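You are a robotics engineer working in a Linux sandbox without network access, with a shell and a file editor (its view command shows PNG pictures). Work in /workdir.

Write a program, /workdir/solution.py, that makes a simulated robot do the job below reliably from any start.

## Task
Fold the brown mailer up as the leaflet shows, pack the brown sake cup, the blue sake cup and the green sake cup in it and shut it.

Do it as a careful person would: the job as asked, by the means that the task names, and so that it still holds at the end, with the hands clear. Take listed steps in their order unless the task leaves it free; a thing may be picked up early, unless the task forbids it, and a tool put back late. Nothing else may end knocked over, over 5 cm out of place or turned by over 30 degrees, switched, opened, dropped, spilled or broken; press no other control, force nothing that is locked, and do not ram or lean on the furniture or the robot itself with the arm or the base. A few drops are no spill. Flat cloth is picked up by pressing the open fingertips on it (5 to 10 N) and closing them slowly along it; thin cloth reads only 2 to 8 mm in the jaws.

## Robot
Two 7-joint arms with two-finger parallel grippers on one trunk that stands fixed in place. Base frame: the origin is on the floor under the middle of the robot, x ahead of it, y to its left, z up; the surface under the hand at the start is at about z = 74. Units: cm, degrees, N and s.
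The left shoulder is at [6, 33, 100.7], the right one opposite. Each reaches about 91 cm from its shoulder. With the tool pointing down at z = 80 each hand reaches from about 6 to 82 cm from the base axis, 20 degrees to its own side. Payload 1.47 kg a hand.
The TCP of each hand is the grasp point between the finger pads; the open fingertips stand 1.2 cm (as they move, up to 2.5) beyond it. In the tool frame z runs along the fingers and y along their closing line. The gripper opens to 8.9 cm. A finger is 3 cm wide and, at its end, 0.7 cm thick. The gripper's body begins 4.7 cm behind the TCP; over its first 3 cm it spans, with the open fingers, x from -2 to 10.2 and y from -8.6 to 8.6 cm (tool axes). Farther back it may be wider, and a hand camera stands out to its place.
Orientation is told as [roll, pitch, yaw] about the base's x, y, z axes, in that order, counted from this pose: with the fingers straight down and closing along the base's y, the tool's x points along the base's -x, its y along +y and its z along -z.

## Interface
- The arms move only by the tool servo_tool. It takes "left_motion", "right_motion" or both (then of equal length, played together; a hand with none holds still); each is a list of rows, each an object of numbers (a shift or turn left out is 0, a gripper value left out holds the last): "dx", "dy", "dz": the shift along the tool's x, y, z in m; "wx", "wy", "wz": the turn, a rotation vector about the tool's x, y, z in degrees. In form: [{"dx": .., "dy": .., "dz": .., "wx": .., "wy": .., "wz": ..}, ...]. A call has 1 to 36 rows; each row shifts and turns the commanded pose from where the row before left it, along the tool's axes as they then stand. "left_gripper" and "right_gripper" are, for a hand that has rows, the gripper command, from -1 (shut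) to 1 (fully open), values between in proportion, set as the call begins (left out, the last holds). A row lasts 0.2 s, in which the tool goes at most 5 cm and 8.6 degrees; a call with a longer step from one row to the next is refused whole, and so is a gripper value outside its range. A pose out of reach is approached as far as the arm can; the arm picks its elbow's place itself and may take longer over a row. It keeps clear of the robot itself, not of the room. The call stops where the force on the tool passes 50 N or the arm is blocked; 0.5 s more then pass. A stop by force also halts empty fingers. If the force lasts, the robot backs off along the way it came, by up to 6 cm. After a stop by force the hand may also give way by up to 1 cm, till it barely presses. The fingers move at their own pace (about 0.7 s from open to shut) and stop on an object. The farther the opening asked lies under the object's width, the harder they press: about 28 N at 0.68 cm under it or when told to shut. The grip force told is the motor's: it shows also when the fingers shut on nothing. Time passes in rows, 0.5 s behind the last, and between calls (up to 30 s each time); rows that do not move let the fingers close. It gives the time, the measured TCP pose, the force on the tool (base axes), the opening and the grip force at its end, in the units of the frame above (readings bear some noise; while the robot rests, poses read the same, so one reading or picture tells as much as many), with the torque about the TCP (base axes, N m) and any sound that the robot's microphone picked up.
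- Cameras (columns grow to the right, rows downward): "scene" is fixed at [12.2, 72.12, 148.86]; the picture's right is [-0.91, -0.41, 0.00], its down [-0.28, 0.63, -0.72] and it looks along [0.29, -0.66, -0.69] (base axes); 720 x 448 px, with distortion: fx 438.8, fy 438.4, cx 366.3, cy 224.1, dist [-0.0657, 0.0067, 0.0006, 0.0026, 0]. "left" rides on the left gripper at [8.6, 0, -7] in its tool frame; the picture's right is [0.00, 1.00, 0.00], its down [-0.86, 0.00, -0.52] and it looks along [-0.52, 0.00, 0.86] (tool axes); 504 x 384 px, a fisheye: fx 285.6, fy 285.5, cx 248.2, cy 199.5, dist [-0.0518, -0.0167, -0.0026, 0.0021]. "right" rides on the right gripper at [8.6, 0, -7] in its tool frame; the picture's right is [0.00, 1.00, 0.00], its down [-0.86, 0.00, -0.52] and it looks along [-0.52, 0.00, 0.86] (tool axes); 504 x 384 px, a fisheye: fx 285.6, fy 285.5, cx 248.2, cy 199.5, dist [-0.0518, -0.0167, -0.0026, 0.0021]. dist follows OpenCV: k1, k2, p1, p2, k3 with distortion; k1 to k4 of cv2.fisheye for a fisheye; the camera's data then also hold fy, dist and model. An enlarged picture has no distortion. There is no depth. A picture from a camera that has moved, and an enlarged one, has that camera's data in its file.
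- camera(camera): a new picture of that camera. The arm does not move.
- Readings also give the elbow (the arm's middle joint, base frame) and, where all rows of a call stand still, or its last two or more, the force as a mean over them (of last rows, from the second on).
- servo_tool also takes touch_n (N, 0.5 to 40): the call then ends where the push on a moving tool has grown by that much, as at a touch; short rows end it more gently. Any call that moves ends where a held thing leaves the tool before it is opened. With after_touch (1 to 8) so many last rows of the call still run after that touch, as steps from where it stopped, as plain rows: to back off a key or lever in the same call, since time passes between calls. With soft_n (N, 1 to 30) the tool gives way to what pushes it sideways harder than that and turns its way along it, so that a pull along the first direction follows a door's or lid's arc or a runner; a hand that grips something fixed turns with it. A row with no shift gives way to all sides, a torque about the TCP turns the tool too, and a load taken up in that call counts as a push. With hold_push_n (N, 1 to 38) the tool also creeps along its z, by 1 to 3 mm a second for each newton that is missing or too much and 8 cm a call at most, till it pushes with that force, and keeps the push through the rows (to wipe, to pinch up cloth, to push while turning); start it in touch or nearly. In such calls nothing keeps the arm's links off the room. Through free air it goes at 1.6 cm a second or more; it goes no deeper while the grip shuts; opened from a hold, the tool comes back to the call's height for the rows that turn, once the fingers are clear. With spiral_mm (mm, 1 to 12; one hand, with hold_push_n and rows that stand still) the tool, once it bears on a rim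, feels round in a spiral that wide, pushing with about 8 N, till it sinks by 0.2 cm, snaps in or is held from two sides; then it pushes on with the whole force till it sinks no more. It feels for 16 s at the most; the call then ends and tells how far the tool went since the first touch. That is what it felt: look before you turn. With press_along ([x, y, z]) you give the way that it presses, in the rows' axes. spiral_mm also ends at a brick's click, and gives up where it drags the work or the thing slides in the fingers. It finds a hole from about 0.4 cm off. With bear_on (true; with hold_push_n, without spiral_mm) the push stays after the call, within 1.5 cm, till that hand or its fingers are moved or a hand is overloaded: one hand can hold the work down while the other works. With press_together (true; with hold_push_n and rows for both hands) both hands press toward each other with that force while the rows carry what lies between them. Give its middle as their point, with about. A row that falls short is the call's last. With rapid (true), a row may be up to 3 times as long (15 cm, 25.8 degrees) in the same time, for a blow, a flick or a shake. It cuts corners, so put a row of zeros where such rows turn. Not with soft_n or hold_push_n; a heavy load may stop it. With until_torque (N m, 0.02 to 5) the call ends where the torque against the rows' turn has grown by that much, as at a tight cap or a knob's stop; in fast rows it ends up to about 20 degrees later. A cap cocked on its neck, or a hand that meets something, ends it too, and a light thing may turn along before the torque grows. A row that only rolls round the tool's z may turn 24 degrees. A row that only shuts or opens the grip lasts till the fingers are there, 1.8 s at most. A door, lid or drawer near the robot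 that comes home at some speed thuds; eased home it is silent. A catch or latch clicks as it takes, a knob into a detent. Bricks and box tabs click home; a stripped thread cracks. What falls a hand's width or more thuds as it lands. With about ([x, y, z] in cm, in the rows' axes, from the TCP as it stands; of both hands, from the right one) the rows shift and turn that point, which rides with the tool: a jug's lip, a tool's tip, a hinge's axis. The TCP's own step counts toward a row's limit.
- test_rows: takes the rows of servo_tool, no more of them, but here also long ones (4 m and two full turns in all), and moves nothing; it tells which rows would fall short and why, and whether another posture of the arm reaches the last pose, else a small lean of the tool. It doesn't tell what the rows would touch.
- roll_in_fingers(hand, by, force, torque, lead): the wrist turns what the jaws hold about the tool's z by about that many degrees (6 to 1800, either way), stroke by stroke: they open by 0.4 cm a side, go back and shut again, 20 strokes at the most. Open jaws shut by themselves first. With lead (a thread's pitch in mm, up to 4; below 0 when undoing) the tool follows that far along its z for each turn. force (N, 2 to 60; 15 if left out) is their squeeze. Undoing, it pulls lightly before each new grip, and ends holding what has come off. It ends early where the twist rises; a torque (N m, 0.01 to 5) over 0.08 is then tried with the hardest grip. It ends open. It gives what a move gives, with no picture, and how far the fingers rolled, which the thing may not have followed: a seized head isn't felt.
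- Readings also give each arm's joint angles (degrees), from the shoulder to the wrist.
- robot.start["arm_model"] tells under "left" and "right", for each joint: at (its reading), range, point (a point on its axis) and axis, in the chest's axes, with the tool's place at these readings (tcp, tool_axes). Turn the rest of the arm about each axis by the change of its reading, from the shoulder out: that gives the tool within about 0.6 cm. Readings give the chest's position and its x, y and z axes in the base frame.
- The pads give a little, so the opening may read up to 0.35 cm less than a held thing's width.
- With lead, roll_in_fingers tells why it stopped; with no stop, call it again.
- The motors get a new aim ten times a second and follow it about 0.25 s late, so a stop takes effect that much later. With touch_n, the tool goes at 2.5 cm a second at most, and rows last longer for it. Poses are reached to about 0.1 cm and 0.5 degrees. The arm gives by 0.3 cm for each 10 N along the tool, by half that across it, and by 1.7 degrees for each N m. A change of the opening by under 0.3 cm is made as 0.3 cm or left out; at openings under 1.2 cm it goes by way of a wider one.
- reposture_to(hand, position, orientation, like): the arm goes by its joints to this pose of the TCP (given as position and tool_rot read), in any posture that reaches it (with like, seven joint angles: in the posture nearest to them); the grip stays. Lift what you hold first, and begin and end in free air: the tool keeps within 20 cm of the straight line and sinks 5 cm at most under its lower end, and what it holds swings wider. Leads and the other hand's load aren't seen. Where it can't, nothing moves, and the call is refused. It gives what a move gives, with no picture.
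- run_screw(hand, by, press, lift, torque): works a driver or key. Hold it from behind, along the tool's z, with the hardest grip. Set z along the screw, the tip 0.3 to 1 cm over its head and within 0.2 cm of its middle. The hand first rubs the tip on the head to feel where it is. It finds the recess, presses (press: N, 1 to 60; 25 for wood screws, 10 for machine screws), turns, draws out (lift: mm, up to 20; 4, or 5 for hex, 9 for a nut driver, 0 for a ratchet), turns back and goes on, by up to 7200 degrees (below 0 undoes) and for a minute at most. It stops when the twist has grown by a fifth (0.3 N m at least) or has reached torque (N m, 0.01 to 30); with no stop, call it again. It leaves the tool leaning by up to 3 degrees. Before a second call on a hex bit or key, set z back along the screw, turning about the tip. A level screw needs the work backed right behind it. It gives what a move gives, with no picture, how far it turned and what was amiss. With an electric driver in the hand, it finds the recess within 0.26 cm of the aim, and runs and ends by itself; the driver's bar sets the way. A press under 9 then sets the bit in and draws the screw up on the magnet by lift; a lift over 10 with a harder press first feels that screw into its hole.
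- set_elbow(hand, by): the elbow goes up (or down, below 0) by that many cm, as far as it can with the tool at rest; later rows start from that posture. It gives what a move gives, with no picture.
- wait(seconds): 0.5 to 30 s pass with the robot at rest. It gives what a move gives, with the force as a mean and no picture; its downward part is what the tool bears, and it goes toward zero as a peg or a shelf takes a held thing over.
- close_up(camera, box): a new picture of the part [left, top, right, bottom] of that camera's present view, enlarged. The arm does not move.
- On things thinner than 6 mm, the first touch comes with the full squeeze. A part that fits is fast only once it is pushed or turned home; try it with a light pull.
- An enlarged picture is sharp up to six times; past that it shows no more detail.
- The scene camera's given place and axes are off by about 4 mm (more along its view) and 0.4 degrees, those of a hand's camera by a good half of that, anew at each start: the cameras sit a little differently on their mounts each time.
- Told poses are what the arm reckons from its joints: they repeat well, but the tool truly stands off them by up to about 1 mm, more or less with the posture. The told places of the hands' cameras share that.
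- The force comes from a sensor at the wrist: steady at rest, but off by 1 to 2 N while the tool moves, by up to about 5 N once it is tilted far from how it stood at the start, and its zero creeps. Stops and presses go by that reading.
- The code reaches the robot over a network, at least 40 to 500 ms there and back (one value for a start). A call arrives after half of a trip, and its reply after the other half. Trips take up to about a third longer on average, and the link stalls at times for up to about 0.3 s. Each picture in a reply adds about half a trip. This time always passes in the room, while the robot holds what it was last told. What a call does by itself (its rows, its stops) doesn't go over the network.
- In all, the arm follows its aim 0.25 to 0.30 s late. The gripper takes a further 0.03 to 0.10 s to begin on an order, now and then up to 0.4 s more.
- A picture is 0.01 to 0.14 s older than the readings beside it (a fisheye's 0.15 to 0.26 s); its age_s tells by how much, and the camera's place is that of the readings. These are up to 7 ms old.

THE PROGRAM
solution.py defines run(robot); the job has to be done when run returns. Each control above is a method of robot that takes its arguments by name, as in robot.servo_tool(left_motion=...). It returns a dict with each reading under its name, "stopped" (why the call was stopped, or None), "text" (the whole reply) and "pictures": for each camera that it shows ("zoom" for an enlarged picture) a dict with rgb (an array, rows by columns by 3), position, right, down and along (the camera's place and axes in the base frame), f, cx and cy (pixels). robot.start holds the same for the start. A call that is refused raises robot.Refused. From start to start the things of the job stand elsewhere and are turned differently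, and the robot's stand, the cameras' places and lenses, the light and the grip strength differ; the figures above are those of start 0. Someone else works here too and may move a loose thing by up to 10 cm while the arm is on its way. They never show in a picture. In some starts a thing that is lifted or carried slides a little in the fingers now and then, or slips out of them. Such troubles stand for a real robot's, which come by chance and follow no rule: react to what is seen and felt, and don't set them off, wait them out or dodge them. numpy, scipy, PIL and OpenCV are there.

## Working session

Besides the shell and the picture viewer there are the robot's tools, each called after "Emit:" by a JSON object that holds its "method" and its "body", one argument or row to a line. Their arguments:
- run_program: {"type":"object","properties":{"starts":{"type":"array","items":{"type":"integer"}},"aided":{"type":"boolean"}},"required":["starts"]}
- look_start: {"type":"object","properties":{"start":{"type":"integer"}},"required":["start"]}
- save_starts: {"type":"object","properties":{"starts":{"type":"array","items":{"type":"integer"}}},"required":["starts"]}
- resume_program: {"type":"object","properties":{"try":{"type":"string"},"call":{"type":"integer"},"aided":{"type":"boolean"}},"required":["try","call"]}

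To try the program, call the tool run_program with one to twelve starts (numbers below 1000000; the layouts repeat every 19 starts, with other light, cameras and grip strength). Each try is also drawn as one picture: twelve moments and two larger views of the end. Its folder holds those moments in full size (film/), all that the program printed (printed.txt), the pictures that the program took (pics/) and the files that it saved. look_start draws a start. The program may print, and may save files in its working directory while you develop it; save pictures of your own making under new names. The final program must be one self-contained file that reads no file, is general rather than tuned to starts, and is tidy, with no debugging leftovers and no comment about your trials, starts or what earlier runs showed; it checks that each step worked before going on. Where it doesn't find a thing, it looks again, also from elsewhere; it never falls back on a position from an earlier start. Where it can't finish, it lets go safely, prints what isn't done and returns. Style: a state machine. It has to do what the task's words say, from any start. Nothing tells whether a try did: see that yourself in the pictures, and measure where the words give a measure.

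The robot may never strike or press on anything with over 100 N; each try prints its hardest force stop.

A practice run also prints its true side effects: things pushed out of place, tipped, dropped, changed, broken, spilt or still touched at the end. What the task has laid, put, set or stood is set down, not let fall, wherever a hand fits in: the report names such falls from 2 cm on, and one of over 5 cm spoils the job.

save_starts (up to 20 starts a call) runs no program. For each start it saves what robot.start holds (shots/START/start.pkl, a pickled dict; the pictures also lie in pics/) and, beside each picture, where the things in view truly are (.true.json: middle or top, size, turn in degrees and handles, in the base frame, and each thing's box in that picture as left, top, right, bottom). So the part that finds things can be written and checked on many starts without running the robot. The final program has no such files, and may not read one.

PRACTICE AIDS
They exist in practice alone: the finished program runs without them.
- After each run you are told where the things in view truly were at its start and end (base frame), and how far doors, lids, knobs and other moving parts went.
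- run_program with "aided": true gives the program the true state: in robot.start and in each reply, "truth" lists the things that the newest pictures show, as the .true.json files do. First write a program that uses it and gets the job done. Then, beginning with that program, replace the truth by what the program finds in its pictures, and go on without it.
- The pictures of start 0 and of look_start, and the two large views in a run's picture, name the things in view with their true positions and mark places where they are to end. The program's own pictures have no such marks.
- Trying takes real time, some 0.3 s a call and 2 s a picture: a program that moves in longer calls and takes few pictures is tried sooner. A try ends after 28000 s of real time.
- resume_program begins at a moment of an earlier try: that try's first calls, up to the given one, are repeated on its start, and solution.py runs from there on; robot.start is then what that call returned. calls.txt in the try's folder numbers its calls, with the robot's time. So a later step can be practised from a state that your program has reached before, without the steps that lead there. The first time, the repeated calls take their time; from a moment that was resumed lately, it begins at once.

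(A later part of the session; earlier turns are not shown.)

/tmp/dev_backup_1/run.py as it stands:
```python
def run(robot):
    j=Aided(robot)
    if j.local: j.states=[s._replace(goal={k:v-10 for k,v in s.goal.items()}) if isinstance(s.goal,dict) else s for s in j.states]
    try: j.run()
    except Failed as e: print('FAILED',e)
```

```bash
cd /workdir && ls && cat mk.sh && wc -l dev/*.py && cat dev/run.py && cat dev/core.py dev/model.py
```

```text
__pycache__
dev
lib0.py
mk.sh
montage.py
pics
rect.py
runs
shots
show.sh
sim.sh
solution.py
start0
tmp
#!/bin/bash
# builds the dev solution.py from the parts and the run() given on stdin
cd /workdir; cat dev/core.py dev/model.py dev/sight.py dev/steps.py dev/job.py dev/aid.py - > solution.py
    65 dev/aid.py
   187 dev/core.py
   151 dev/core_old.py
    14 dev/data.py
     5 dev/ed.py
    20 dev/ik.py
   116 dev/job.py
    49 dev/model.py
    17 dev/replay.py
     2 dev/run.py
   237 dev/sight.py
    11 dev/sim.py
   220 dev/standin.py
   556 dev/steps.py
   445 dev/steps_old.py
    15 dev/vt.py
  2110 total
def run(robot):
    j=(Local if 'touch' in vars(robot) else Watched)(robot); j.run(); j.say('end %.0fs fit %.2f err %.2f'%(j.arms.reading['time_s'],*j.worst),always=True)
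from collections import namedtuple
from functools import partial

import numpy as np
import cv2
from scipy.ndimage import map_coordinates
from scipy.optimize import approx_fprime, least_squares
from scipy.spatial.transform import Rotation as Rot

TABLE = 74.0
DOWN = np.diag([-1.0, 1.0, -1.0])      # tool axes with the fingers straight down
FULL = 8.9                             # widest opening
HANDS = ('left', 'right')
SIDE = {'left': 1, 'right': -1}
OTHER = {'left': 'right', 'right': 'left'}


class Failed(Exception):
    """A step did not work."""


def vec(*values):
    return np.array(values, float)


def sin(angle):
    return np.sin(np.radians(angle))


def cos(angle):
    return np.cos(np.radians(angle))


def turn(*rotvec):
    return Rot.from_rotvec(rotvec, degrees=True).as_matrix()


def sweep(first, last, step=6.0):
    return np.linspace(first, last, int(np.ceil(abs(last - first) / step)) + 1)


def heading(angle):
    return vec(cos(angle), sin(angle))


def raised(pose, by):
    return pose[0] + vec(0, 0, by), pose[1]


def drawn_back(pose, by):
    return pose[0] - by * pose[1][:, 2], pose[1]


def yaw_and_lean(hand, axes):
    """Splits a tool's orientation; the yaw is counted within the range of that hand's wrist."""
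    lean = Rot.align_vectors([-axes[:, 2]], [[0, 0, 1]])[0]
    flat = lean.as_matrix().T @ axes @ DOWN
    yaw = SIDE[hand] * np.degrees(np.arctan2(flat[1, 0], flat[0, 0]))
    return SIDE[hand] * ((yaw + 40) % 360 - 40), lean.as_rotvec(degrees=True)


def tip_length(opening):
    """How far the fingertips stand beyond the TCP."""
    return np.sqrt(5.5 ** 2 - (opening / 2 - 0.9) ** 2) - 3.0


class Frame:
    """A place on the table: u ahead, v to the left, z up."""

    def __init__(self, x, y, yaw):
        self.origin, self.yaw = vec(x, y, TABLE), yaw
        self.axes = turn(0, 0, yaw)

    def point(self, uvz):
        return self.origin + np.asarray(uvz, float) @ self.axes.T

    def local(self, xyz):
        return (np.asarray(xyz, float) - self.origin) @ self.axes

    def pose(self, uvz, yaw=0, lean=(0, 0), opening=0.0, at=(0, 0, 0)):
        """The tool pose that puts the gripper's point `at` (tool axes, from the middle of the
        fingertips) on `uvz`, with the hand leaning toward +u and +v by `lean` degrees."""
        axes = self.axes @ turn(-lean[1], lean[0], 0) @ turn(0, 0, yaw) @ DOWN
        return self.point(uvz) - axes @ (vec(*at) + vec(0, 0, tip_length(opening))), axes


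class Arms:
    """Turns lists of poses into servo rows and keeps track of the commanded poses."""

    def __init__(self, robot):
        self.robot, self.reading = robot, robot.start
        self.aim = {hand: self.pose(hand) for hand in HANDS}
        self.clicks = 0
        self.log = None

    def pose(self, hand):
        angles = self.reading[hand + '_tool_rot']
        return (vec(*self.reading[hand + '_position']),
                Rot.from_euler('xyz', angles, degrees=True).as_matrix() @ DOWN)

    def force(self, hand):
        return vec(*self.reading[hand + '_contact_force'])

    def opening(self, hand):
        return self.reading[hand + '_opening']

    def is_near(self, hand, pose, slack):
        place, axes = self.pose(hand)
        return max(np.linalg.norm(place - pose[0]), 14 * Rot.from_matrix(axes.T @ pose[1]).magnitude()) < slack

    def move(self, hand, way, opening=None, step=4.0, **options):
        return self.move_both({hand: way}, {hand: opening}, step, **options)

    def move_both(self, ways, openings, step=4.0, carrying=False, **options):
        """Plays the ways together. Returns whether a touch that was asked for has ended them."""
        before = dict(self.aim)
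        counts = np.max([self._counts(hand, way, step) for hand, way in ways.items()], axis=0)
        rows = {hand: self._rows(hand, way, counts) for hand, way in ways.items()}
        grips = {hand + '_gripper': float(np.clip(2 * width / FULL - 1, -1, 1))
                 for hand, width in openings.items() if width is not None}
        for first in range(0, counts.sum(), 36):
            motions = {hand + '_motion': rows[hand][first:first + 36] for hand in ways}
            try:
                self.reading = self.robot.servo_tool(**motions, **grips, **options)
            except self.robot.Refused as refusal:
                self.aim = {hand: self.pose(hand) for hand in HANDS}
                raise Failed(f'a move was refused: {refusal}') from refusal
            self.clicks += 'click' in self.reading['text']
            if self.reading['stopped']:
                break
        stopped = self.reading['stopped'] or ''
        for hand, way in ways.items():
            self.aim[hand] = self.pose(hand) if stopped or 'hold_push_n' in options else way[-1]
        if self.log: self.log(ways)
        for hand in ways:
            if not self.is_near(hand, self.aim[hand], 3.2):
                self.aim[hand] = self.pose(hand)
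                raise Failed(f'the {hand} hand does not reach its place')
        if not stopped or 'as much as was asked' in stopped:
            return bool(stopped)
        self.aim = {hand: self.pose(hand) for hand in HANDS}
        if carrying or 'left the tool' not in stopped:
            raise Failed('the arm was stopped: ' + stopped)
        for hand in set(HANDS) - set(ways):
            self.move(hand, [before[hand]])
        return self.move_both(self._rest(ways, before), openings, step, **options)

    def _rest(self, ways, before):
        """What is left of interrupted ways."""
        hand, way = next(iter(ways.items()))
        places = [place for place, _ in [before[hand]] + way]
        here = self.aim[hand][0]
        detours = [np.linalg.norm(here - p) + np.linalg.norm(q - here) - np.linalg.norm(q - p)
                   for p, q in zip(places, places[1:])]
        return {hand: way[int(np.argmin(detours)):] for hand, way in ways.items()}

    def settle(self, hand):
        """In free air: takes out what the commanded pose has strayed from its record."""
        goal = self.aim[hand]
        for slack in (0.2, 0.5):
            if self.is_near(hand, goal, slack):
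                return
            self.aim[hand] = self.pose(hand)
            self.move(hand, [goal])
        raise Failed(f'the {hand} hand does not reach its place')

    def grip(self, hand, opening):
        self.move(hand, [self.aim[hand]] * 3, opening)

    def _counts(self, hand, way, step):
        counts = []
        for (p, P), (q, Q) in zip([self.aim[hand]] + way, way):
            twist, length = Rot.from_matrix(P.T @ Q).as_rotvec(degrees=True), np.linalg.norm(q - p)
            most = 23.0 if length < 1e-6 and np.hypot(*twist[:2]) < 1e-6 else 8.4
            counts.append(max(1, int(np.ceil(max(length / step, np.linalg.norm(twist) / most)))))
        return counts

    def _rows(self, hand, way, counts):
        rows = []
        for (p, P), (q, Q), count in zip([self.aim[hand]] + way, way, counts):
            twist = Rot.from_matrix(P.T @ Q).as_rotvec(degrees=True) / count
            for _ in range(count):
                shift = P.T @ (q - p) / count / 100
                values = (round(float(value), 8) for value in (*shift, *twist))
                rows.append(dict(zip(('dx', 'dy', 'dz', 'wx', 'wy', 'wz'), values)))
                P = P @ turn(*twist)
        return rows


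# The mailer, in its own frame: u toward the lid, v to the left, from the middle of its base.
CARD, HALF = 0.28, 0.14
BASE_U, BASE_V = 5.15, 9.83
WALL, LID, FLAP = 6.3, 9.95, 5.7
FLAP_U = BASE_U + WALL + LID
HIGH = 27.0                            # TCP height that clears the standing lid
MIDDLE = (42, 14)                      # of the table's part that both hands work on
STIFFNESS = vec(14, 14, 30)            # of an arm, N/cm

Edge = namedtuple('Edge', 'hinge out length')
Panel = namedtuple('Panel', 'parent hinge axis outline')
Cup = namedtuple('Cup', 'name width place')
CUPS = (Cup('brown', 4.4, (1.9, -4.2)), Cup('blue', 4.0, (2.0, 4.3)), Cup('green', 3.6, (-1.4, 0.3)))
CUP_YAWS = (-45, -70, -20, -95, 0)     # ways to turn the hand that takes a cup, the handiest first
CUP_HEIGHT, GLAZE, SLEEVE = 3.8, (2.35, 3.75), 0.17    # the glaze shows between these heights, above a paper sleeve


def rectangle(u0, u1, v0, v1):
    return [(u0, v0), (u1, v0), (u1, v1), (u0, v1)]


def blank():
    """The panels of the flat blank, each with its crease; parents come first."""
    flap = [(21.41, 8.25), (24.9, 8.25), (26.45, 7.6), (27.1, 6.05)]
    ear = vec((5.45, 9.5), (11.25, 9.5), (11.15, 11.8), (9.6, 14.25), (5.85, 14.25), (5.45, 13.85))
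    wing = vec((11.75, 8.7), (20.8, 8.7), (18.9, 14.1), (15.95, 14.1), (14.36, 13.0), (12.96, 11.7), (11.96, 10.2))
    inner = vec((-4.9, 16.83), (4.9, 16.83), (4.65, 22.95), (-4.65, 22.95))
    panels = {
        'base': Panel(None, (0, 0), (0, 0), rectangle(-BASE_U, BASE_U, -BASE_V, BASE_V)),
        'front wall': Panel('base', (-BASE_U, 0), (0, 1), rectangle(-11.45, -BASE_U, -9.5, 9.5)),
        'back wall': Panel('base', (BASE_U, 0), (0, -1), rectangle(BASE_U, 11.45, -9.5, 9.5)),
        'lid': Panel('back wall', (11.45, 0), (0, -1), rectangle(11.45, FLAP_U, -8.7, 8.7)),
        'flap': Panel('lid', (FLAP_U, 0), (0, -1), flap + [(u, -v) for u, v in flap[::-1]])}
    for hand, s in SIDE.items():
        panels.update({
            f'{hand} front ear': Panel('front wall', (0, s * 9.5), (s, 0), ear * (-1, s)),
            f'{hand} back ear': Panel('back wall', (0, s * 9.5), (s, 0), ear * (1, s)),
            f'{hand} wing': Panel('lid', (0, s * 8.7), (s, 0), wing * (1, s)),
            f'{hand} outer wall': Panel('base', (0, s * BASE_V), (s, 0), rectangle(-5.3, 5.3, s * BASE_V, s * 16.14)),
            f'{hand} wall top': Panel(f'{hand} outer wall', (0, s * 16.14), (s, 0),
                                      rectangle(-4.95, 4.95, s * 16.14, s * 16.83)),
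            f'{hand} inner wall': Panel(f'{hand} wall top', (0, s * 16.83), (s, 0), inner * (1, s))})
    return panels


PANELS = blank()
CREASES = list(PANELS)[1:]
```

```bash
cd /workdir && cat dev/steps.py
```

```text
class Hands:
    """Ways of getting about and of holding the mailer, which the steps of the job share."""

    def __init__(self, robot):
        self.robot = robot
        self.arms = Arms(robot)
        self.box = None
        self.folds = dict.fromkeys(CREASES, 0.0)
        self.pinching = {}
        self.pressing = {}
        self.note = lambda *a: None

    def travel(self, hand, pose, opening=None, height=HIGH):
        """Goes up, over and down to a pose. The wrist turns at the end that is farther from the other hand."""
        ends = [self.arms.aim[hand], pose]
        inward = SIDE[hand] * (ends[0][0][1] - pose[0][1]) > 0
        outer, inner = ends if inward else ends[::-1]
        (yaw0, lean0), (yaw1, lean1) = (yaw_and_lean(hand, axes) for _, axes in (outer, inner))
        first, last = (vec(*place[:2], max(place[2], TABLE + height)) for place, _ in (outer, inner))
        middle = np.clip(45 * SIDE[hand], *sorted((yaw0, yaw1))) if abs(yaw1) < 45 else yaw1
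        way = [(first, turn(*lean0) @ turn(0, 0, yaw) @ DOWN) for yaw in sweep(yaw0, middle, 90)]
        for share in (0.5, 1.0):
            axes = turn(*(lean0 + share * (lean1 - lean0))) @ turn(0, 0, middle + share * (yaw1 - middle)) @ DOWN
            way.append((first + share * (last - first), axes))
        way = way if inward else way[::-1]
        self.arms.move(hand, way + [raised(pose, min(0.8, way[-1][0][2] - pose[0][2])), pose], opening)
        self.arms.settle(hand)

    def dwell(self, seconds):
        """Holds a fold still, so that the crease takes its set."""
        calls = int(np.ceil(seconds / 30))
        for _ in range(calls):
            self.robot.wait(seconds=seconds / calls)

    def press(self, hand, pose, push):
        """Holds the card down, from a pose that just touches it, with this push (box axes, N)."""
        arms = self.arms
        arms.move(hand, [raised(pose, 1.0)], step=2.0)
        free = arms.force(hand)
        self.pressing[hand] = pose
        arms.move(hand, [raised(pose, -0.35)], step=0.15)
        for _ in range(4):
            missing = self.box.axes @ vec(*push) + arms.force(hand) - free
            if np.linalg.norm(missing) < 3.0:
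                return
            place, axes = arms.aim[hand]
            arms.move(hand, [(place + np.clip(missing / STIFFNESS, -0.6, 0.6), axes)])
        if (arms.force(hand) - free)[2] < 10:
            raise Failed('the holding hand found no support')

    def pinch(self, hand, way, release, retreat):
        """Goes this way and takes a panel between the fingers. The opening and the shifts to leave by are kept."""
        if self.arms.move(hand, way, step=2.0, touch_n=9.0):
            raise Failed('the fingers met something on their way to the card')
        self.pinching[hand] = release, retreat
        self.arms.grip(hand, 0.0)
        if not 0.05 < self.arms.opening(hand) < 0.6:
            raise Failed('the card is not between the fingers')

    def let_go(self, hand):
        if hand in self.pressing:
            pose = self.pressing.pop(hand)
            self.arms.move(hand, [pose, raised(pose, 0.3), drawn_back(pose, 3.0)], step=2.0)
        if hand in self.pinching:
            opening, back = self.pinching.pop(hand)
            self.arms.grip(hand, opening)
            self.arms.move(hand, [(self.arms.aim[hand][0] + shift, self.arms.aim[hand][1]) for shift in back], step=3.0)

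    def back_out(self):
        """After a mishap: the working hand leaves along its fingers, so that it lifts nothing."""
        arms = self.arms
        for hand in set(HANDS) - set(self.pinching) - set(self.pressing):
            if arms.aim[hand][0][2] < TABLE + HIGH - 4:
                if arms.opening(hand) > 0.1:
                    arms.grip(hand, arms.opening(hand) + 1.5)
                arms.move(hand, [drawn_back(arms.aim[hand], 8.0)], step=2.0)

    def front_grip(self, hand, wall=90, box=None, packed=False):
        """The pose that holds the front wall at this angle; in a packed box, above the cups and inside the wing."""
        box, side = box or self.box, SIDE[hand]
        v, z, lean = (2.8, 4.6, 10) if packed else (5, 3.3, 20)
        place, axes = box.pose((-BASE_U, v * side, z), 270 * side, (0, lean * side))
        crease, swing = box.point((-BASE_U, 0, HALF)), turn(*box.axes[:, 1] * (wall - 90))
        return crease + swing @ (place - crease), swing @ axes

    def hold_front(self, hand, packed=False):
        """Takes the front wall between the fingers, which also squares the box."""
        place, axes = self.front_grip(hand, 85 if packed else 90, packed=packed)
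        ahead = -self.box.axes[:, 0]
        sag = 0.0 if packed else np.clip(WALL * cos(self.folds['front wall']) - 1.0, 0, 2.0)
        above = -axes[:, 2] * (3.0 if packed else 5.0) + sag * ahead
        clear = above + ahead * (3.0 if packed else 0.0)
        self.travel(hand, (place + clear, axes), 3.0 if packed else 6.0)
        way = [(place + shift, axes) for shift in (above, sag * ahead, 0)]
        self.pinch(hand, way, 2.4 if packed else 5.0, [above, clear])

    def lid_grip(self, hand, wall):
        """The pose that holds the lid, across its wing, with the back wall at this angle."""
        box, side = self.box, SIDE[hand]
        place, axes = box.pose((BASE_U, 7.5 * side, 12.0), 270 * side, (0, 50 * side))
        crease, swing = box.point((BASE_U, 0, HALF)), turn(*box.axes[:, 1] * (90 - wall))
        return crease + swing @ (place - crease), swing @ axes

    def hold_lid(self, hand, first, last):
        """Takes the lid with the back wall at the first angle and turns the wall to the last."""
        pose = self.lid_grip(hand, first)
        self.travel(hand, drawn_back(pose, 7.5), 7.0)
        self.pinch(hand, [pose], 5.0, [-7.0 * pose[1][:, 2]])
        self.arms.move(hand, [self.lid_grip(hand, wall) for wall in sweep(first, last, 4)])

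    def hold_flat(self, hand, pose, opening, push):
        self.travel(hand, raised(pose, 2.0), opening)
        self.press(hand, pose, push)

    def hold_rim(self, hand):
        """Presses on the outer rim of a side wall, clear of the wing's way."""
        side = SIDE[hand]
        pose = self.box.pose((2.5, side * (BASE_V + HALF), WALL + CARD), 270 * side, (0, 24 * side), at=(-0.75, 0, 0))
        self.travel(hand, (pose[0] + self.box.axes @ (0, 4 * side, 1.5), pose[1]), 0.0)
        self.press(hand, pose, (0, 0, -20))

    def at_edge(self, edge, angle, back=0.0, below=0.0, lean=0.0):
        """The narrow side of the shut fingers on the free edge of a panel that stands at this angle."""
        out, slope = vec(*edge.out, 0), max(angle, 90)
        across, up = edge.length * heading(angle) - below * heading(slope) + (back, 0)
        inward = np.round(self.box.pose((0, 0, 0))[1].T @ self.box.axes @ -out)
        return self.box.pose(vec(*edge.hinge, up) + across * out, 0, lean * out[:2], at=1.5 * inward)

    def lift_edge(self, hand, edge):
        """Raises a panel that lies flat: a fingertip pushes on its free edge and carries it up by friction.
        The first stroke leaves the edge a little above the table, so the second one holds better."""
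        arms = self.arms
        outward = self.box.axes @ vec(*edge.out, 0)
        inward = np.round(self.at_edge(edge, 0)[1].T @ -outward).tolist()

        def stroke(first, last, push):
            rises = edge.length * (sin(sweep(first, last, 2.5)) - sin(first))
            arms.move(hand, [raised(arms.aim[hand], rise) for rise in [0, *rises]],
                      hold_push_n=push, press_along=inward)
            return np.linalg.norm(arms.force(hand) - free) > 1.5

        def follow(first, last, ease):
            shift = arms.aim[hand][0] - self.at_edge(edge, first)[0]
            way = [self.at_edge(edge, a, ease * (a - first) / (last - first)) for a in sweep(first, last, 5)]
            arms.move(hand, [(place + shift, axes) for place, axes in way], step=0.6)

        for attempt, push in enumerate((13, 11, 15, 12, 16, 12)):
            self.travel(hand, raised(self.at_edge(edge, 0, 1.2), 0.6), 0.0, height=3)
            free = arms.force(hand)
            way = [self.at_edge(edge, 0, 0.8, below) for below in sweep(-0.36, 0.04, 0.1)]
            arms.move(hand, way + [self.at_edge(edge, 0, -0.6, 0.04)], step=0.3)
            error = (arms.pose(hand)[0] - self.at_edge(edge, 0)[0]) @ outward
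            if (arms.force(hand) - free) @ outward < 1.5:
                raise Failed('the fingertip finds no edge')
            self.box.origin += outward * np.clip(error, -0.4, 0.8)
            self.note('lift edge %.2f %.1f' % (error, (arms.force(hand) - free) @ outward))
            done, held = False, stroke(0, 21, push)
            if held and attempt % 2 == 0:
                follow(21, 8, 0.4)
            elif held and stroke(21, 33, 10):
                follow(33, 50, 0.0)
                done = True
            self.note('lift %d %s %s' % (attempt, held, done))
            place, axes = arms.aim[hand]
            arms.move(hand, [(place + outward * ((self.at_edge(edge, 0, 2.0)[0] - place) @ outward), axes)], step=1.0)
            arms.aim[hand] = arms.pose(hand)
            if done:
                return
        raise Failed('the edge slips off the fingertip')

    def swing(self, edge, angle):
        """The pose that carries a panel at this angle, once its edge is off the table."""
        back = np.interp(angle, (45, 90), (-0.45, 0.0)) + HALF * sin(angle)
        below = np.interp(angle, (45, 75), (0.55, 1.3))
        return self.at_edge(edge, angle, back, below, max(0, angle - 90) / 3)

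    def swing_up(self, hand, edge, angle):
        self.travel(hand, self.at_edge(edge, 8, 1.2, 0.55), height=3)
        self.arms.move(hand, [self.swing(edge, a) for a in sweep(8, angle, 5)], step=0.8)


class Steps(Hands):
    """The manoeuvres. Each begins with both hands free and the mailer just seen."""

    def __init__(self, robot):
        super().__init__(robot)
        self.eyes = Eyes(robot)
        self.locked = set()            # the sides whose inner walls have clicked home
        self.packed = {}               # the places of the cups that stand in the mailer
        self.missed = 0                # how often the present cup could not be gripped

    def slide(self, goal):
        if self.folds['back wall'] < 30:
            return self.slide_blank(goal)
        hand, packed = 'left' if 20 < self.folds['right outer wall'] < 80 else 'right', len(self.locked) == 2
        self.hold_front(hand, packed)
        self.arms.move(hand, [self.front_grip(hand, 85 if packed else 90, goal, packed)], step=1.5)
        self.box = goal

    def slide_blank(self, goal):
        """Slides the flat blank, a fingertip in each notch between ear and wing."""
        def cage(frame, hand, v, z):
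            return frame.pose((12.3, SIDE[hand] * v, z), 270 * SIDE[hand], at=(-1.5, 0, 0))

        box, arms = self.box, self.arms
        for hand in HANDS:
            self.travel(hand, cage(box, hand, 12.6, 0.8), 0.0, height=15)
        arms.move_both({hand: [cage(box, hand, 12.6, -0.04)] for hand in HANDS}, {}, step=0.08)
        frames = [Frame(*(box.origin + share * (goal.origin - box.origin))[:2], box.yaw + share * (goal.yaw - box.yaw))
                  for share in np.linspace(0, 1, 7)]
        arms.move_both({hand: [cage(frame, hand, 11.5, -0.04) for frame in frames] for hand in HANDS}, {}, step=0.6)
        arms.move_both({hand: [cage(goal, hand, 12.6, 0.0), cage(goal, hand, 13, 6)] for hand in HANDS}, {}, step=2)
        self.box = goal

    def fold_front_wall(self):
        box, edge = self.box, Edge((-BASE_U, -2.8), (-1, 0), WALL)
        self.travel('right', self.at_edge(edge, 30, 2.5), 0.0)
        self.hold_flat('left', box.pose((2.6, 0, CARD), 180, (30, 0), FULL, (1.5, 0, 0)), FULL, (-6, 0, -25))
        if self.folds['front wall'] < 18:
            self.lift_edge('right', edge)
        self.swing_up('right', edge, 141)
        self.dwell(45)
        self.note('front peak')
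        self.arms.move('right', [self.swing(edge, a) for a in sweep(135, 70, 5)] + [self.at_edge(edge, 60, 2)], step=1.5)
        self.let_go('left')

    def lift_flap(self):
        """Bends the tuck flap up a little, as a handle for the lid and the back wall."""
        box, edge = self.box, Edge((FLAP_U, 1), (1, 0), FLAP)
        self.travel('left', raised(self.at_edge(edge, 0, 1.2), 12), 0.0)
        self.hold_flat('right', box.pose((13.8, -2, CARD), -270, (0, -35), 3.0, (1.5, 0, 0)), 3.0, (6, 0, -25))
        self.lift_edge('left', edge)
        self.swing_up('left', edge, 65)
        self.arms.move('left', [self.swing(edge, 40), self.at_edge(edge, 30, 2.5)], step=2.0)
        self.let_go('right')

    def fold_back_wall(self):
        """Swings lid and back wall up by the tuck flap, then bends the wall past upright."""
        box, arms = self.box, self.arms

        def chain(angle, flap, reach):
            """The point on the outer face of wall, lid and flap this far from the back crease, and its slope."""
            bends = np.cumsum([angle, min(7.0, angle), flap])
            runs = np.clip([reach, reach - WALL, reach - WALL - LID], 0, [WALL, LID, FLAP])
            slope = bends[runs > 0][-1]
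            return runs @ heading(bends).T + HALF * heading(slope - 90), slope

        def hook(angle, flap, back=0.0):
            edge, slope = chain(angle, flap, WALL + LID + FLAP)
            lean = np.interp(angle, (0, 50), (12, 0))
            tip = edge - np.interp(slope, (30, 60), (1.7, 2.4)) * heading(max(slope, 90 - lean))
            return box.pose((BASE_U + tip[0] + back, -4, HALF + tip[1]), 270, (lean, 0), at=(0, -1.4, 0))

        def push(angle, reach, lean):
            tip = chain(angle, 0, reach)[0]
            return box.pose((BASE_U + tip[0], -4, HALF + tip[1]), 180, (lean, 0), at=(-1.5, 0, 0))

        self.hold_flat('right', box.pose((0, -17.6, CARD), -270, (0, -22), 7.4, (1.5, 0, 0)), 7.4, (0, 0, -24))
        if self.folds['back wall'] < 40:
            self.travel('left', hook(0, 25, 1.0), 0.0, height=16)
            way = [hook(0, flap) for flap in (25, 35, 45)]
            way += [hook(a, np.interp(a, (0, 10, 30, 90), (50, 55, 52, 45))) for a in sweep(2, 102, 4)]
            arms.move('left', way, step=1.5)
            self.dwell(15)
            arms.move('left', [hook(a, 35) for a in sweep(95, 35, 4)] + [hook(35, 35, 3)], step=2.0)
            self.note('back let down')
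        self.travel('left', box.pose((23, -4, 9.0), 180, (15, 0), at=(-1.5, 0, 0)), 0.0,
                    height=12 if self.folds['back wall'] < 40 else HIGH)
        swing = [push(a, 13, np.interp(a, (45, 70), (34, 20))) for a in sweep(38, 104, 8)]
        swing += [push(108, 9, 20), push(113, 5.2, 15)]
        arms.move('left', swing, step=2.0)
        arms.move('left', [push(a, 5.2, 10) for a in sweep(118, 141, 4)], step=1.0)
        self.dwell(45)
        self.note('back peak')
        way = [push(a, 5.2, 10) for a in sweep(137, 118, 4)] + swing[-1:-3:-1]
        arms.move('left', way + [push(a, 13, 20) for a in sweep(104, 60, 3)], step=1.0)
        self.let_go('right')

    def fold_ears(self, hand):
        """Pushes both ears of this hand's side round their creases and well past square."""
        side = SIDE[hand]

        def tip(end, lean, inward, v):
            lean = np.interp(inward, (0.4, 2.4), (lean, -6))
            uvz = end * (BASE_U - inward), side * v, 1.9 + max(inward, 0) / 6
            return self.box.pose(uvz, 90 * side, (end * lean, 54 * side))

        self.hold_front(OTHER[hand])
        for end, lean, height in ((-1, -6, HIGH), (1, 12, 6)):
            self.travel(hand, tip(end, lean, -3.0, 16.5), 0.0, height)
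            way = ((-3.0, 12.7), (-1.4, 12.7), (0.4, 12.5), (1.5, 11.8), (2.4, 10.8), (2.8, 9.8), (2.7, 7.4))
            self.arms.move(hand, [tip(end, lean, *point) for point in way], step=0.7)
            self.dwell(8)
            self.arms.move(hand, [tip(end, lean, 2.8, 16.5)], step=2.0)

    def raise_side(self, hand):
        """The holding hand tips the blank, so that a fingertip gets under the side's strip and swings it up."""
        arms, side, holder = self.arms, SIDE[hand], OTHER[hand]

        def tip(angle, radius):
            v, z = radius * heading(angle)
            return self.box.pose((-2.7, side * (BASE_V + v), z), 180, (0, 56 * side))

        self.hold_front(holder)
        self.travel(hand, tip(9.5, 15.5), 0.0, height=20)
        place, axes = self.front_grip(holder)
        roll, pivot = turn(*self.box.axes[:, 0] * 6 * side), self.box.origin
        arms.move(holder, [(pivot + roll @ (place - pivot) + vec(0, 0, 3.6), roll @ axes)], step=0.7)
        arms.move(hand, [tip(12, 11.8)], step=2.0)
        arms.move(holder, [self.front_grip(holder, 87 if self.locked else 80)], step=0.7)
        way = [tip(a, np.interp(a, (12, 22, 35, 100), (11.8, 11.5, 10.9, 10.2))) for a in sweep(12, 102)]
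        arms.move(hand, way, step=1.2)
        self.dwell(15)
        self.note('side up')
        arms.move(hand, [tip(a, 10.3) for a in sweep(96, 40)] + [tip(40, 15)], step=1.5)
        arms.move(holder, [self.front_grip(holder)], step=0.7)

    def roll_side(self, hand):
        """One finger rolls the inner wall down and out, against the other that backs the outer wall.
        For the first side the other hand keeps the back wall square, so that its ear is not in the way."""
        arms, side, holder, first = self.arms, SIDE[hand], OTHER[hand], not self.locked

        def tip(v, z, opening):
            """The inner finger's gripping face at v."""
            u, yaw = np.interp(z, (4, 8), (-0.8, -1.8)), side * np.interp(v, (11, 17), (0, 15))
            lean = np.interp(z, (3, 8), (-10, -24))
            return self.box.pose((u, side * (v + opening / 2), z), yaw, (lean, 0), opening)

        if first:
            self.hold_lid(holder, min(self.folds['back wall'], 83), 83)
        else:
            self.hold_front(holder)
        self.travel(hand, tip(22.5, 6.5, 0), 0.0)
        arms.move(hand, [tip(*p, 0) for p in ((19.5, 7.0), (16.5, 9.2), (13.3, 10.3), (11.8, 10.4))], step=1.0)
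        if first:
            arms.move(holder, [self.lid_grip(holder, wall) for wall in (85, 87.5, 90)])
        arms.move(hand, [tip(*p, 0) for p in ((10.5, 10.5), (8, 9.8), (6.0, 8.3))], step=1.0)
        for opening in (2.1, 4.2, 6.3):
            arms.move(hand, [tip(5.8, 8.3, opening)] * 2, opening)
        arms.move(hand, [tip(5.5, 5.3, 6.3)], step=0.7)
        self.note('roll 1')
        for opening, backing, z in ((5.5, 11.0, 4.8), (4.7, 10.3, 4.1), (3.9, 10.05, 3.4), (3.9, 10.05, 1.5),
                                    (3.0, 10.05, 1.6), (2.3, 10.05, 1.9), (1.6, 10.05, 2.2)):
            arms.move(hand, [tip(backing - opening, z, opening)] * 2, opening, step=0.7)
        for opening in (0.0, 0.8, 1.4, 3.0):
            arms.move(hand, [tip(9.0, 2.3, 0.95)] * 3, opening)
        self.note('roll open')
        arms.move(hand, [tip(9.0, 9.5, 0.95)])

    def lock_side(self, hand):
        """Rolls a side wall and presses its tab home in the slot. A wall that stands rolled is only pressed again."""
        def tip(z):
            return self.box.pose((-0.5, 9.1 * SIDE[hand], z), 0, (-16, 0))

        arms, clicks = self.arms, self.arms.clicks
        rolled = self.folds[hand + ' outer wall'] > 83 and self.folds[hand + ' inner wall'] > 70
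        if rolled:
            self.travel(hand, tip(10), 0.0)
        else:
            self.roll_side(hand)
        arms.move(hand, [tip(8.5)] * 2, 0.0)
        for depth in (5.8, 5.2):
            arms.move(hand, [tip(7.2), tip(depth)], step=0.3, touch_n=30.0)
            self.note('top pressed')
            if arms.clicks > clicks:
                break
        arms.move(hand, [tip(7.5), tip(10)])
        if arms.clicks == clicks and not rolled:
            raise Failed(f'the {hand} inner wall did not click home')
        self.locked.add(hand)

    @staticmethod
    def cup_grip(cup, frame, foot):
        """The pose that holds a cup with its foot at this point of the frame, leaning away from the lid."""
        return frame.pose(vec(*foot) + (-0.3, 0, CUP_HEIGHT - 1.5), 0, (-18, 0), cup.width)

    @staticmethod
    def room(cup, frame, opening, others):
        """The least gap, up to 0.3 cm, that a cup at the frame's origin and the fingers beside it leave to other cups."""
        gaps = [0.3]
        for other, place in others.items():
            u, v, _ = frame.local(place)
            gaps.append(np.hypot(u, v) - (cup.width + other.width) / 2)
            gaps.append(np.hypot(max(abs(u + 0.6) - 1.7, 0), max(abs(v) - opening / 2 - 0.9, 0)) - other.width / 2)
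        return min(gaps)

    def find_cup(self, cup):
        """Looks down on the table to the right of the mailer. Returns the places of the cups there, and the view."""
        for x, y, z in ((44, -22, 24), (37, -28, 30), (54, -26, 30), (44, -14, 34)):
            self.travel('right', Frame(x, y, 0).pose((0, 0, z), -30, (12, -6), FULL), FULL)
            view = self.eyes.view('right')
            spots = {other: spot_cup(other, view, 0.5, Frame(x, y - 8, 0), (22, 18)) for other in CUPS}
            places = {other: fit_cup(other, [view], place)[0] for other, (place, share) in spots.items() if share > 0.65}
            if cup in places:
                return places, view
        raise Failed(f'the {cup.name} cup is not to be seen')

    def reach_cup(self, cup):
        """Brings the open fingers over a cup, and sees that it is still there. Returns the pose that holds it."""
        def grip(place):
            return self.cup_grip(cup, Frame(*place[:2], yaw), (0, 0, place[2]))

        for _ in range(3):
            others, overview = self.find_cup(cup)
            place, opening = others.pop(cup), cup.width + 3.0
            yaws = sorted(CUP_YAWS, key=lambda yaw: -self.room(cup, Frame(*place[:2], yaw), opening + 1.0, others))
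            yaw = yaws[(self.missed - 1) % len(yaws)]
            self.travel('right', raised(grip(place), 3.5), opening, height=14)
            closer, share = fit_cup(cup, [overview, self.eyes.view('right')], place)
            self.note('cup seen %s %s %.2f yaw %d' % (np.round(place, 1), np.round(closer, 1), share, yaw))
            if share > 0.7 and np.linalg.norm(closer[:2] - place[:2]) < 1.0:
                return grip(closer)
        raise Failed(f'the {cup.name} cup is not where it was seen')

    def holds(self, cup):
        return abs(self.arms.opening('right') + 0.1 - cup.width) < 0.4

    def pick_cup(self, cup):
        self.missed += 1
        pose = self.reach_cup(cup)
        self.arms.move('right', [raised(pose, 3.5)])
        if self.arms.move('right', [pose], step=1.5, touch_n=4.0):
            raise Failed(f'the fingers met something on their way to the {cup.name} cup')
        self.arms.grip('right', 0.0)
        if not self.holds(cup):
            raise Failed(f'the {cup.name} cup is not between the fingers')
        self.missed = 0
        return pose

    def free_place(self, cup):
        """The cup's own place in the mailer, unless a packed cup has strayed there."""
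        def room(place):
            frame = Frame(*self.box.point((*place, 0))[:2], self.box.yaw)
            return min(self.room(cup, frame, cup.width + 0.8, self.packed), -0.2)

        return max([cup.place, *((u, v) for u in (1.9, 0.3, -1.3) for v in sweep(-4.2, 4.2, 0.7))], key=room)

    def set_down(self, pose):
        """Lowers the held cup until it stands, which should be at about this pose, and lets go of it."""
        arms = self.arms
        if not arms.move('right', [raised(pose, -0.8)], step=0.25, touch_n=3.0, carrying=True):
            raise Failed('the cup finds no floor')
        self.note('cup down %.2f' % (arms.aim['right'][0][2] - pose[0][2]))
        arms.grip('right', arms.opening('right') + 0.8)
        arms.move('right', [raised(arms.aim['right'], 2.0)], step=1.5)

    def pack(self, cup):
        """Carries a cup over the side wall and sets it down. If it can't be got in, it goes back to where it stood."""
        def pose(u, v, floor):
            return self.cup_grip(cup, self.box, (u, v, floor))

        arms, (u, v) = self.arms, self.free_place(cup)
        home = self.pick_cup(cup)
        over = raised(home, pose(0, 0, 8.5)[0][2] - home[0][2])
        try:
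            arms.move('right', [raised(home, 1.5)], step=1.0, carrying=True)
            arms.move('right', [over, pose(-1.2, -16, 8.5), pose(-1.2, v, 8.5)], step=2.0, carrying=True)
            self.note('over the box')
            if arms.move('right', [pose(min(u, 0), v, 4.6), pose(u, v, CARD + 2.0)], step=2.0, touch_n=8.0, carrying=True):
                raise Failed(f'the {cup.name} cup met something on its way into the mailer')
            self.set_down(pose(u, v, CARD))
        except Failed:
            if self.holds(cup):
                here = arms.aim['right']
                arms.move('right', [raised(here, over[0][2] - here[0][2]), over, raised(home, 2.0)], carrying=True)
                self.set_down(home)
            raise
        arms.move('right', [pose(min(u, 0) - 1, v, 7.0), pose(-4, -6, 12.0)], step=2.0)

    def crease_flap(self):
        """Bends the tuck flap down in front of the held lid."""
        def tip(angle, gap=0.0):
            z, u = 4.2 * heading(-angle) + (HALF + gap) * heading(90 - angle)
            u += BASE_U + 0.7 * np.tanh((90 - angle) / 10)
            return self.box.pose((u, 0, HALF + WALL + LID + z), -270, (np.interp(angle, (100, 150), (0, -18)), 0))

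        self.hold_lid('left', 88, 88)
        self.travel('right', tip(15, 1.0), 0.0)
        self.arms.move('right', [tip(a) for a in sweep(20, 150)], step=1.0)
        self.dwell(2)
        self.arms.move('right', [tip(a) for a in sweep(144, 60)], step=2.0)

    def fold_wing(self, hand):
        """Pushes the wing on this hand's side round its crease, then squeezes it toward the lid."""
        arms, side, holder = self.arms, SIDE[hand], OTHER[hand]

        def tip(inward, v, opening=0.0):
            """The front finger's gripping face this far ahead of the lid."""
            return self.box.pose((BASE_U - inward + opening / 2, side * v, 11.5), 90 * side, (0, 58 * side), opening)

        if self.folds[holder + ' wing'] < 30:
            self.hold_lid(holder, 88, 88)
        else:
            self.hold_front(holder, packed=True)
        self.travel(hand, tip(-3.2, 17), 0.0)
        way = ((-3.2, 12.4), (-1.4, 12.4), (0.5, 12.2), (1.8, 11.3), (2.9, 10.2), (3.1, 9.0), (3.1, 7.2))
        arms.move(hand, [tip(*point) for point in way], step=0.7)
        arms.move(hand, [tip(3.1, 15)], step=2.0)
        arms.move(hand, [tip(2.4, 15, 5.6)] * 3, 5.6)
        arms.move(hand, [tip(2.4, 8.6, 5.6)], step=1.0)
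        for point in ((2.4, 8.4, 4.2), (2.4, 8.0, 2.8), (2.4, 6.4, 2.8), (1.7, 6.0, 2.0), (1.0, 6.0, 1.3)):
            arms.move(hand, [tip(*point)] * 2, point[2], step=0.7)
        self.dwell(3)
        for inward, opening in ((2.0, 2.4), (2.8, 4.0)):
            arms.move(hand, [tip(inward, 6.6, opening)] * 2, opening)
        arms.move(hand, [tip(2.8, 15, 4.0)], step=1.5)

    def shut_lid(self):
        self.hold_rim('left')
        if self.folds['lid'] < 65:
            self.tuck_lid()
        self.press_lid()
        self.let_go('left')

    def tuck_lid(self):
        """One finger swings the lid down while the other bends the tuck flap in behind the front wall."""
        arms = self.arms

        def along(angle, length):
            """The point on a panel's outer face, from its crease; the angle is counted from upright."""
            return length * heading(90 + angle) + HALF * heading(angle)

        def straddle(lid, lean, opening, reach=7.0):
            u, z = vec(BASE_U, WALL + HALF) + along(lid, reach) - opening / 2 * heading(-lean)
            return self.box.pose((u, -1, z), -90, (lean, 0), opening)

        def tuck(lid, flap):
            """Puts the front fingertip where the flap has this angle."""
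            span = along(lid, 7.0) - LID * heading(90 + lid) - along(lid + flap, 3.8)
            lean, opening = -np.degrees(np.arctan2(span[1], span[0])), np.linalg.norm(span)
            arms.move('right', [straddle(lid, lean, opening)] * 2, opening, step=0.5)

        self.travel('right', straddle(-15, 10, FULL, 8), FULL)
        swing = [straddle(lid, np.interp(lid, (-15, 15, 46), (10, 15, 8)), FULL, np.interp(lid, (0, 15), (8, 7)))
                 for lid in sweep(-15, 46, 4)]
        arms.move('right', swing, step=1.0)
        arms.move('right', [straddle(48, 8, 7.0)] * 2, 7.0)
        for lid, flap in ((48, 62), (48, 76), (48, 89), (48, 101), (49, 112), (56, 112), (63, 112)):
            tuck(lid, flap)
        for opening in (4.5, 6.0):
            arms.move('right', [straddle(65, -10, opening)] * 2, opening)
        self.note('flap in')
        arms.move('right', [straddle(lid, np.interp(lid, (66, 90), (-8, 5)), 6.0) for lid in sweep(66, 91, 3)], step=0.5)
        arms.move('right', [raised(arms.aim['right'], 4)], step=0.7)

    def press_lid(self):
        def tip(z):
            return self.box.pose((-3.4, -1, z), -90)

        self.travel('right', tip(11.0), 0.0, height=13)
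        self.arms.move('right', [tip(5.9)], step=0.4, touch_n=18.0)
        self.dwell(5)
        self.note('lid pressed')
        self.arms.move('right', [tip(10)], step=0.4)
```

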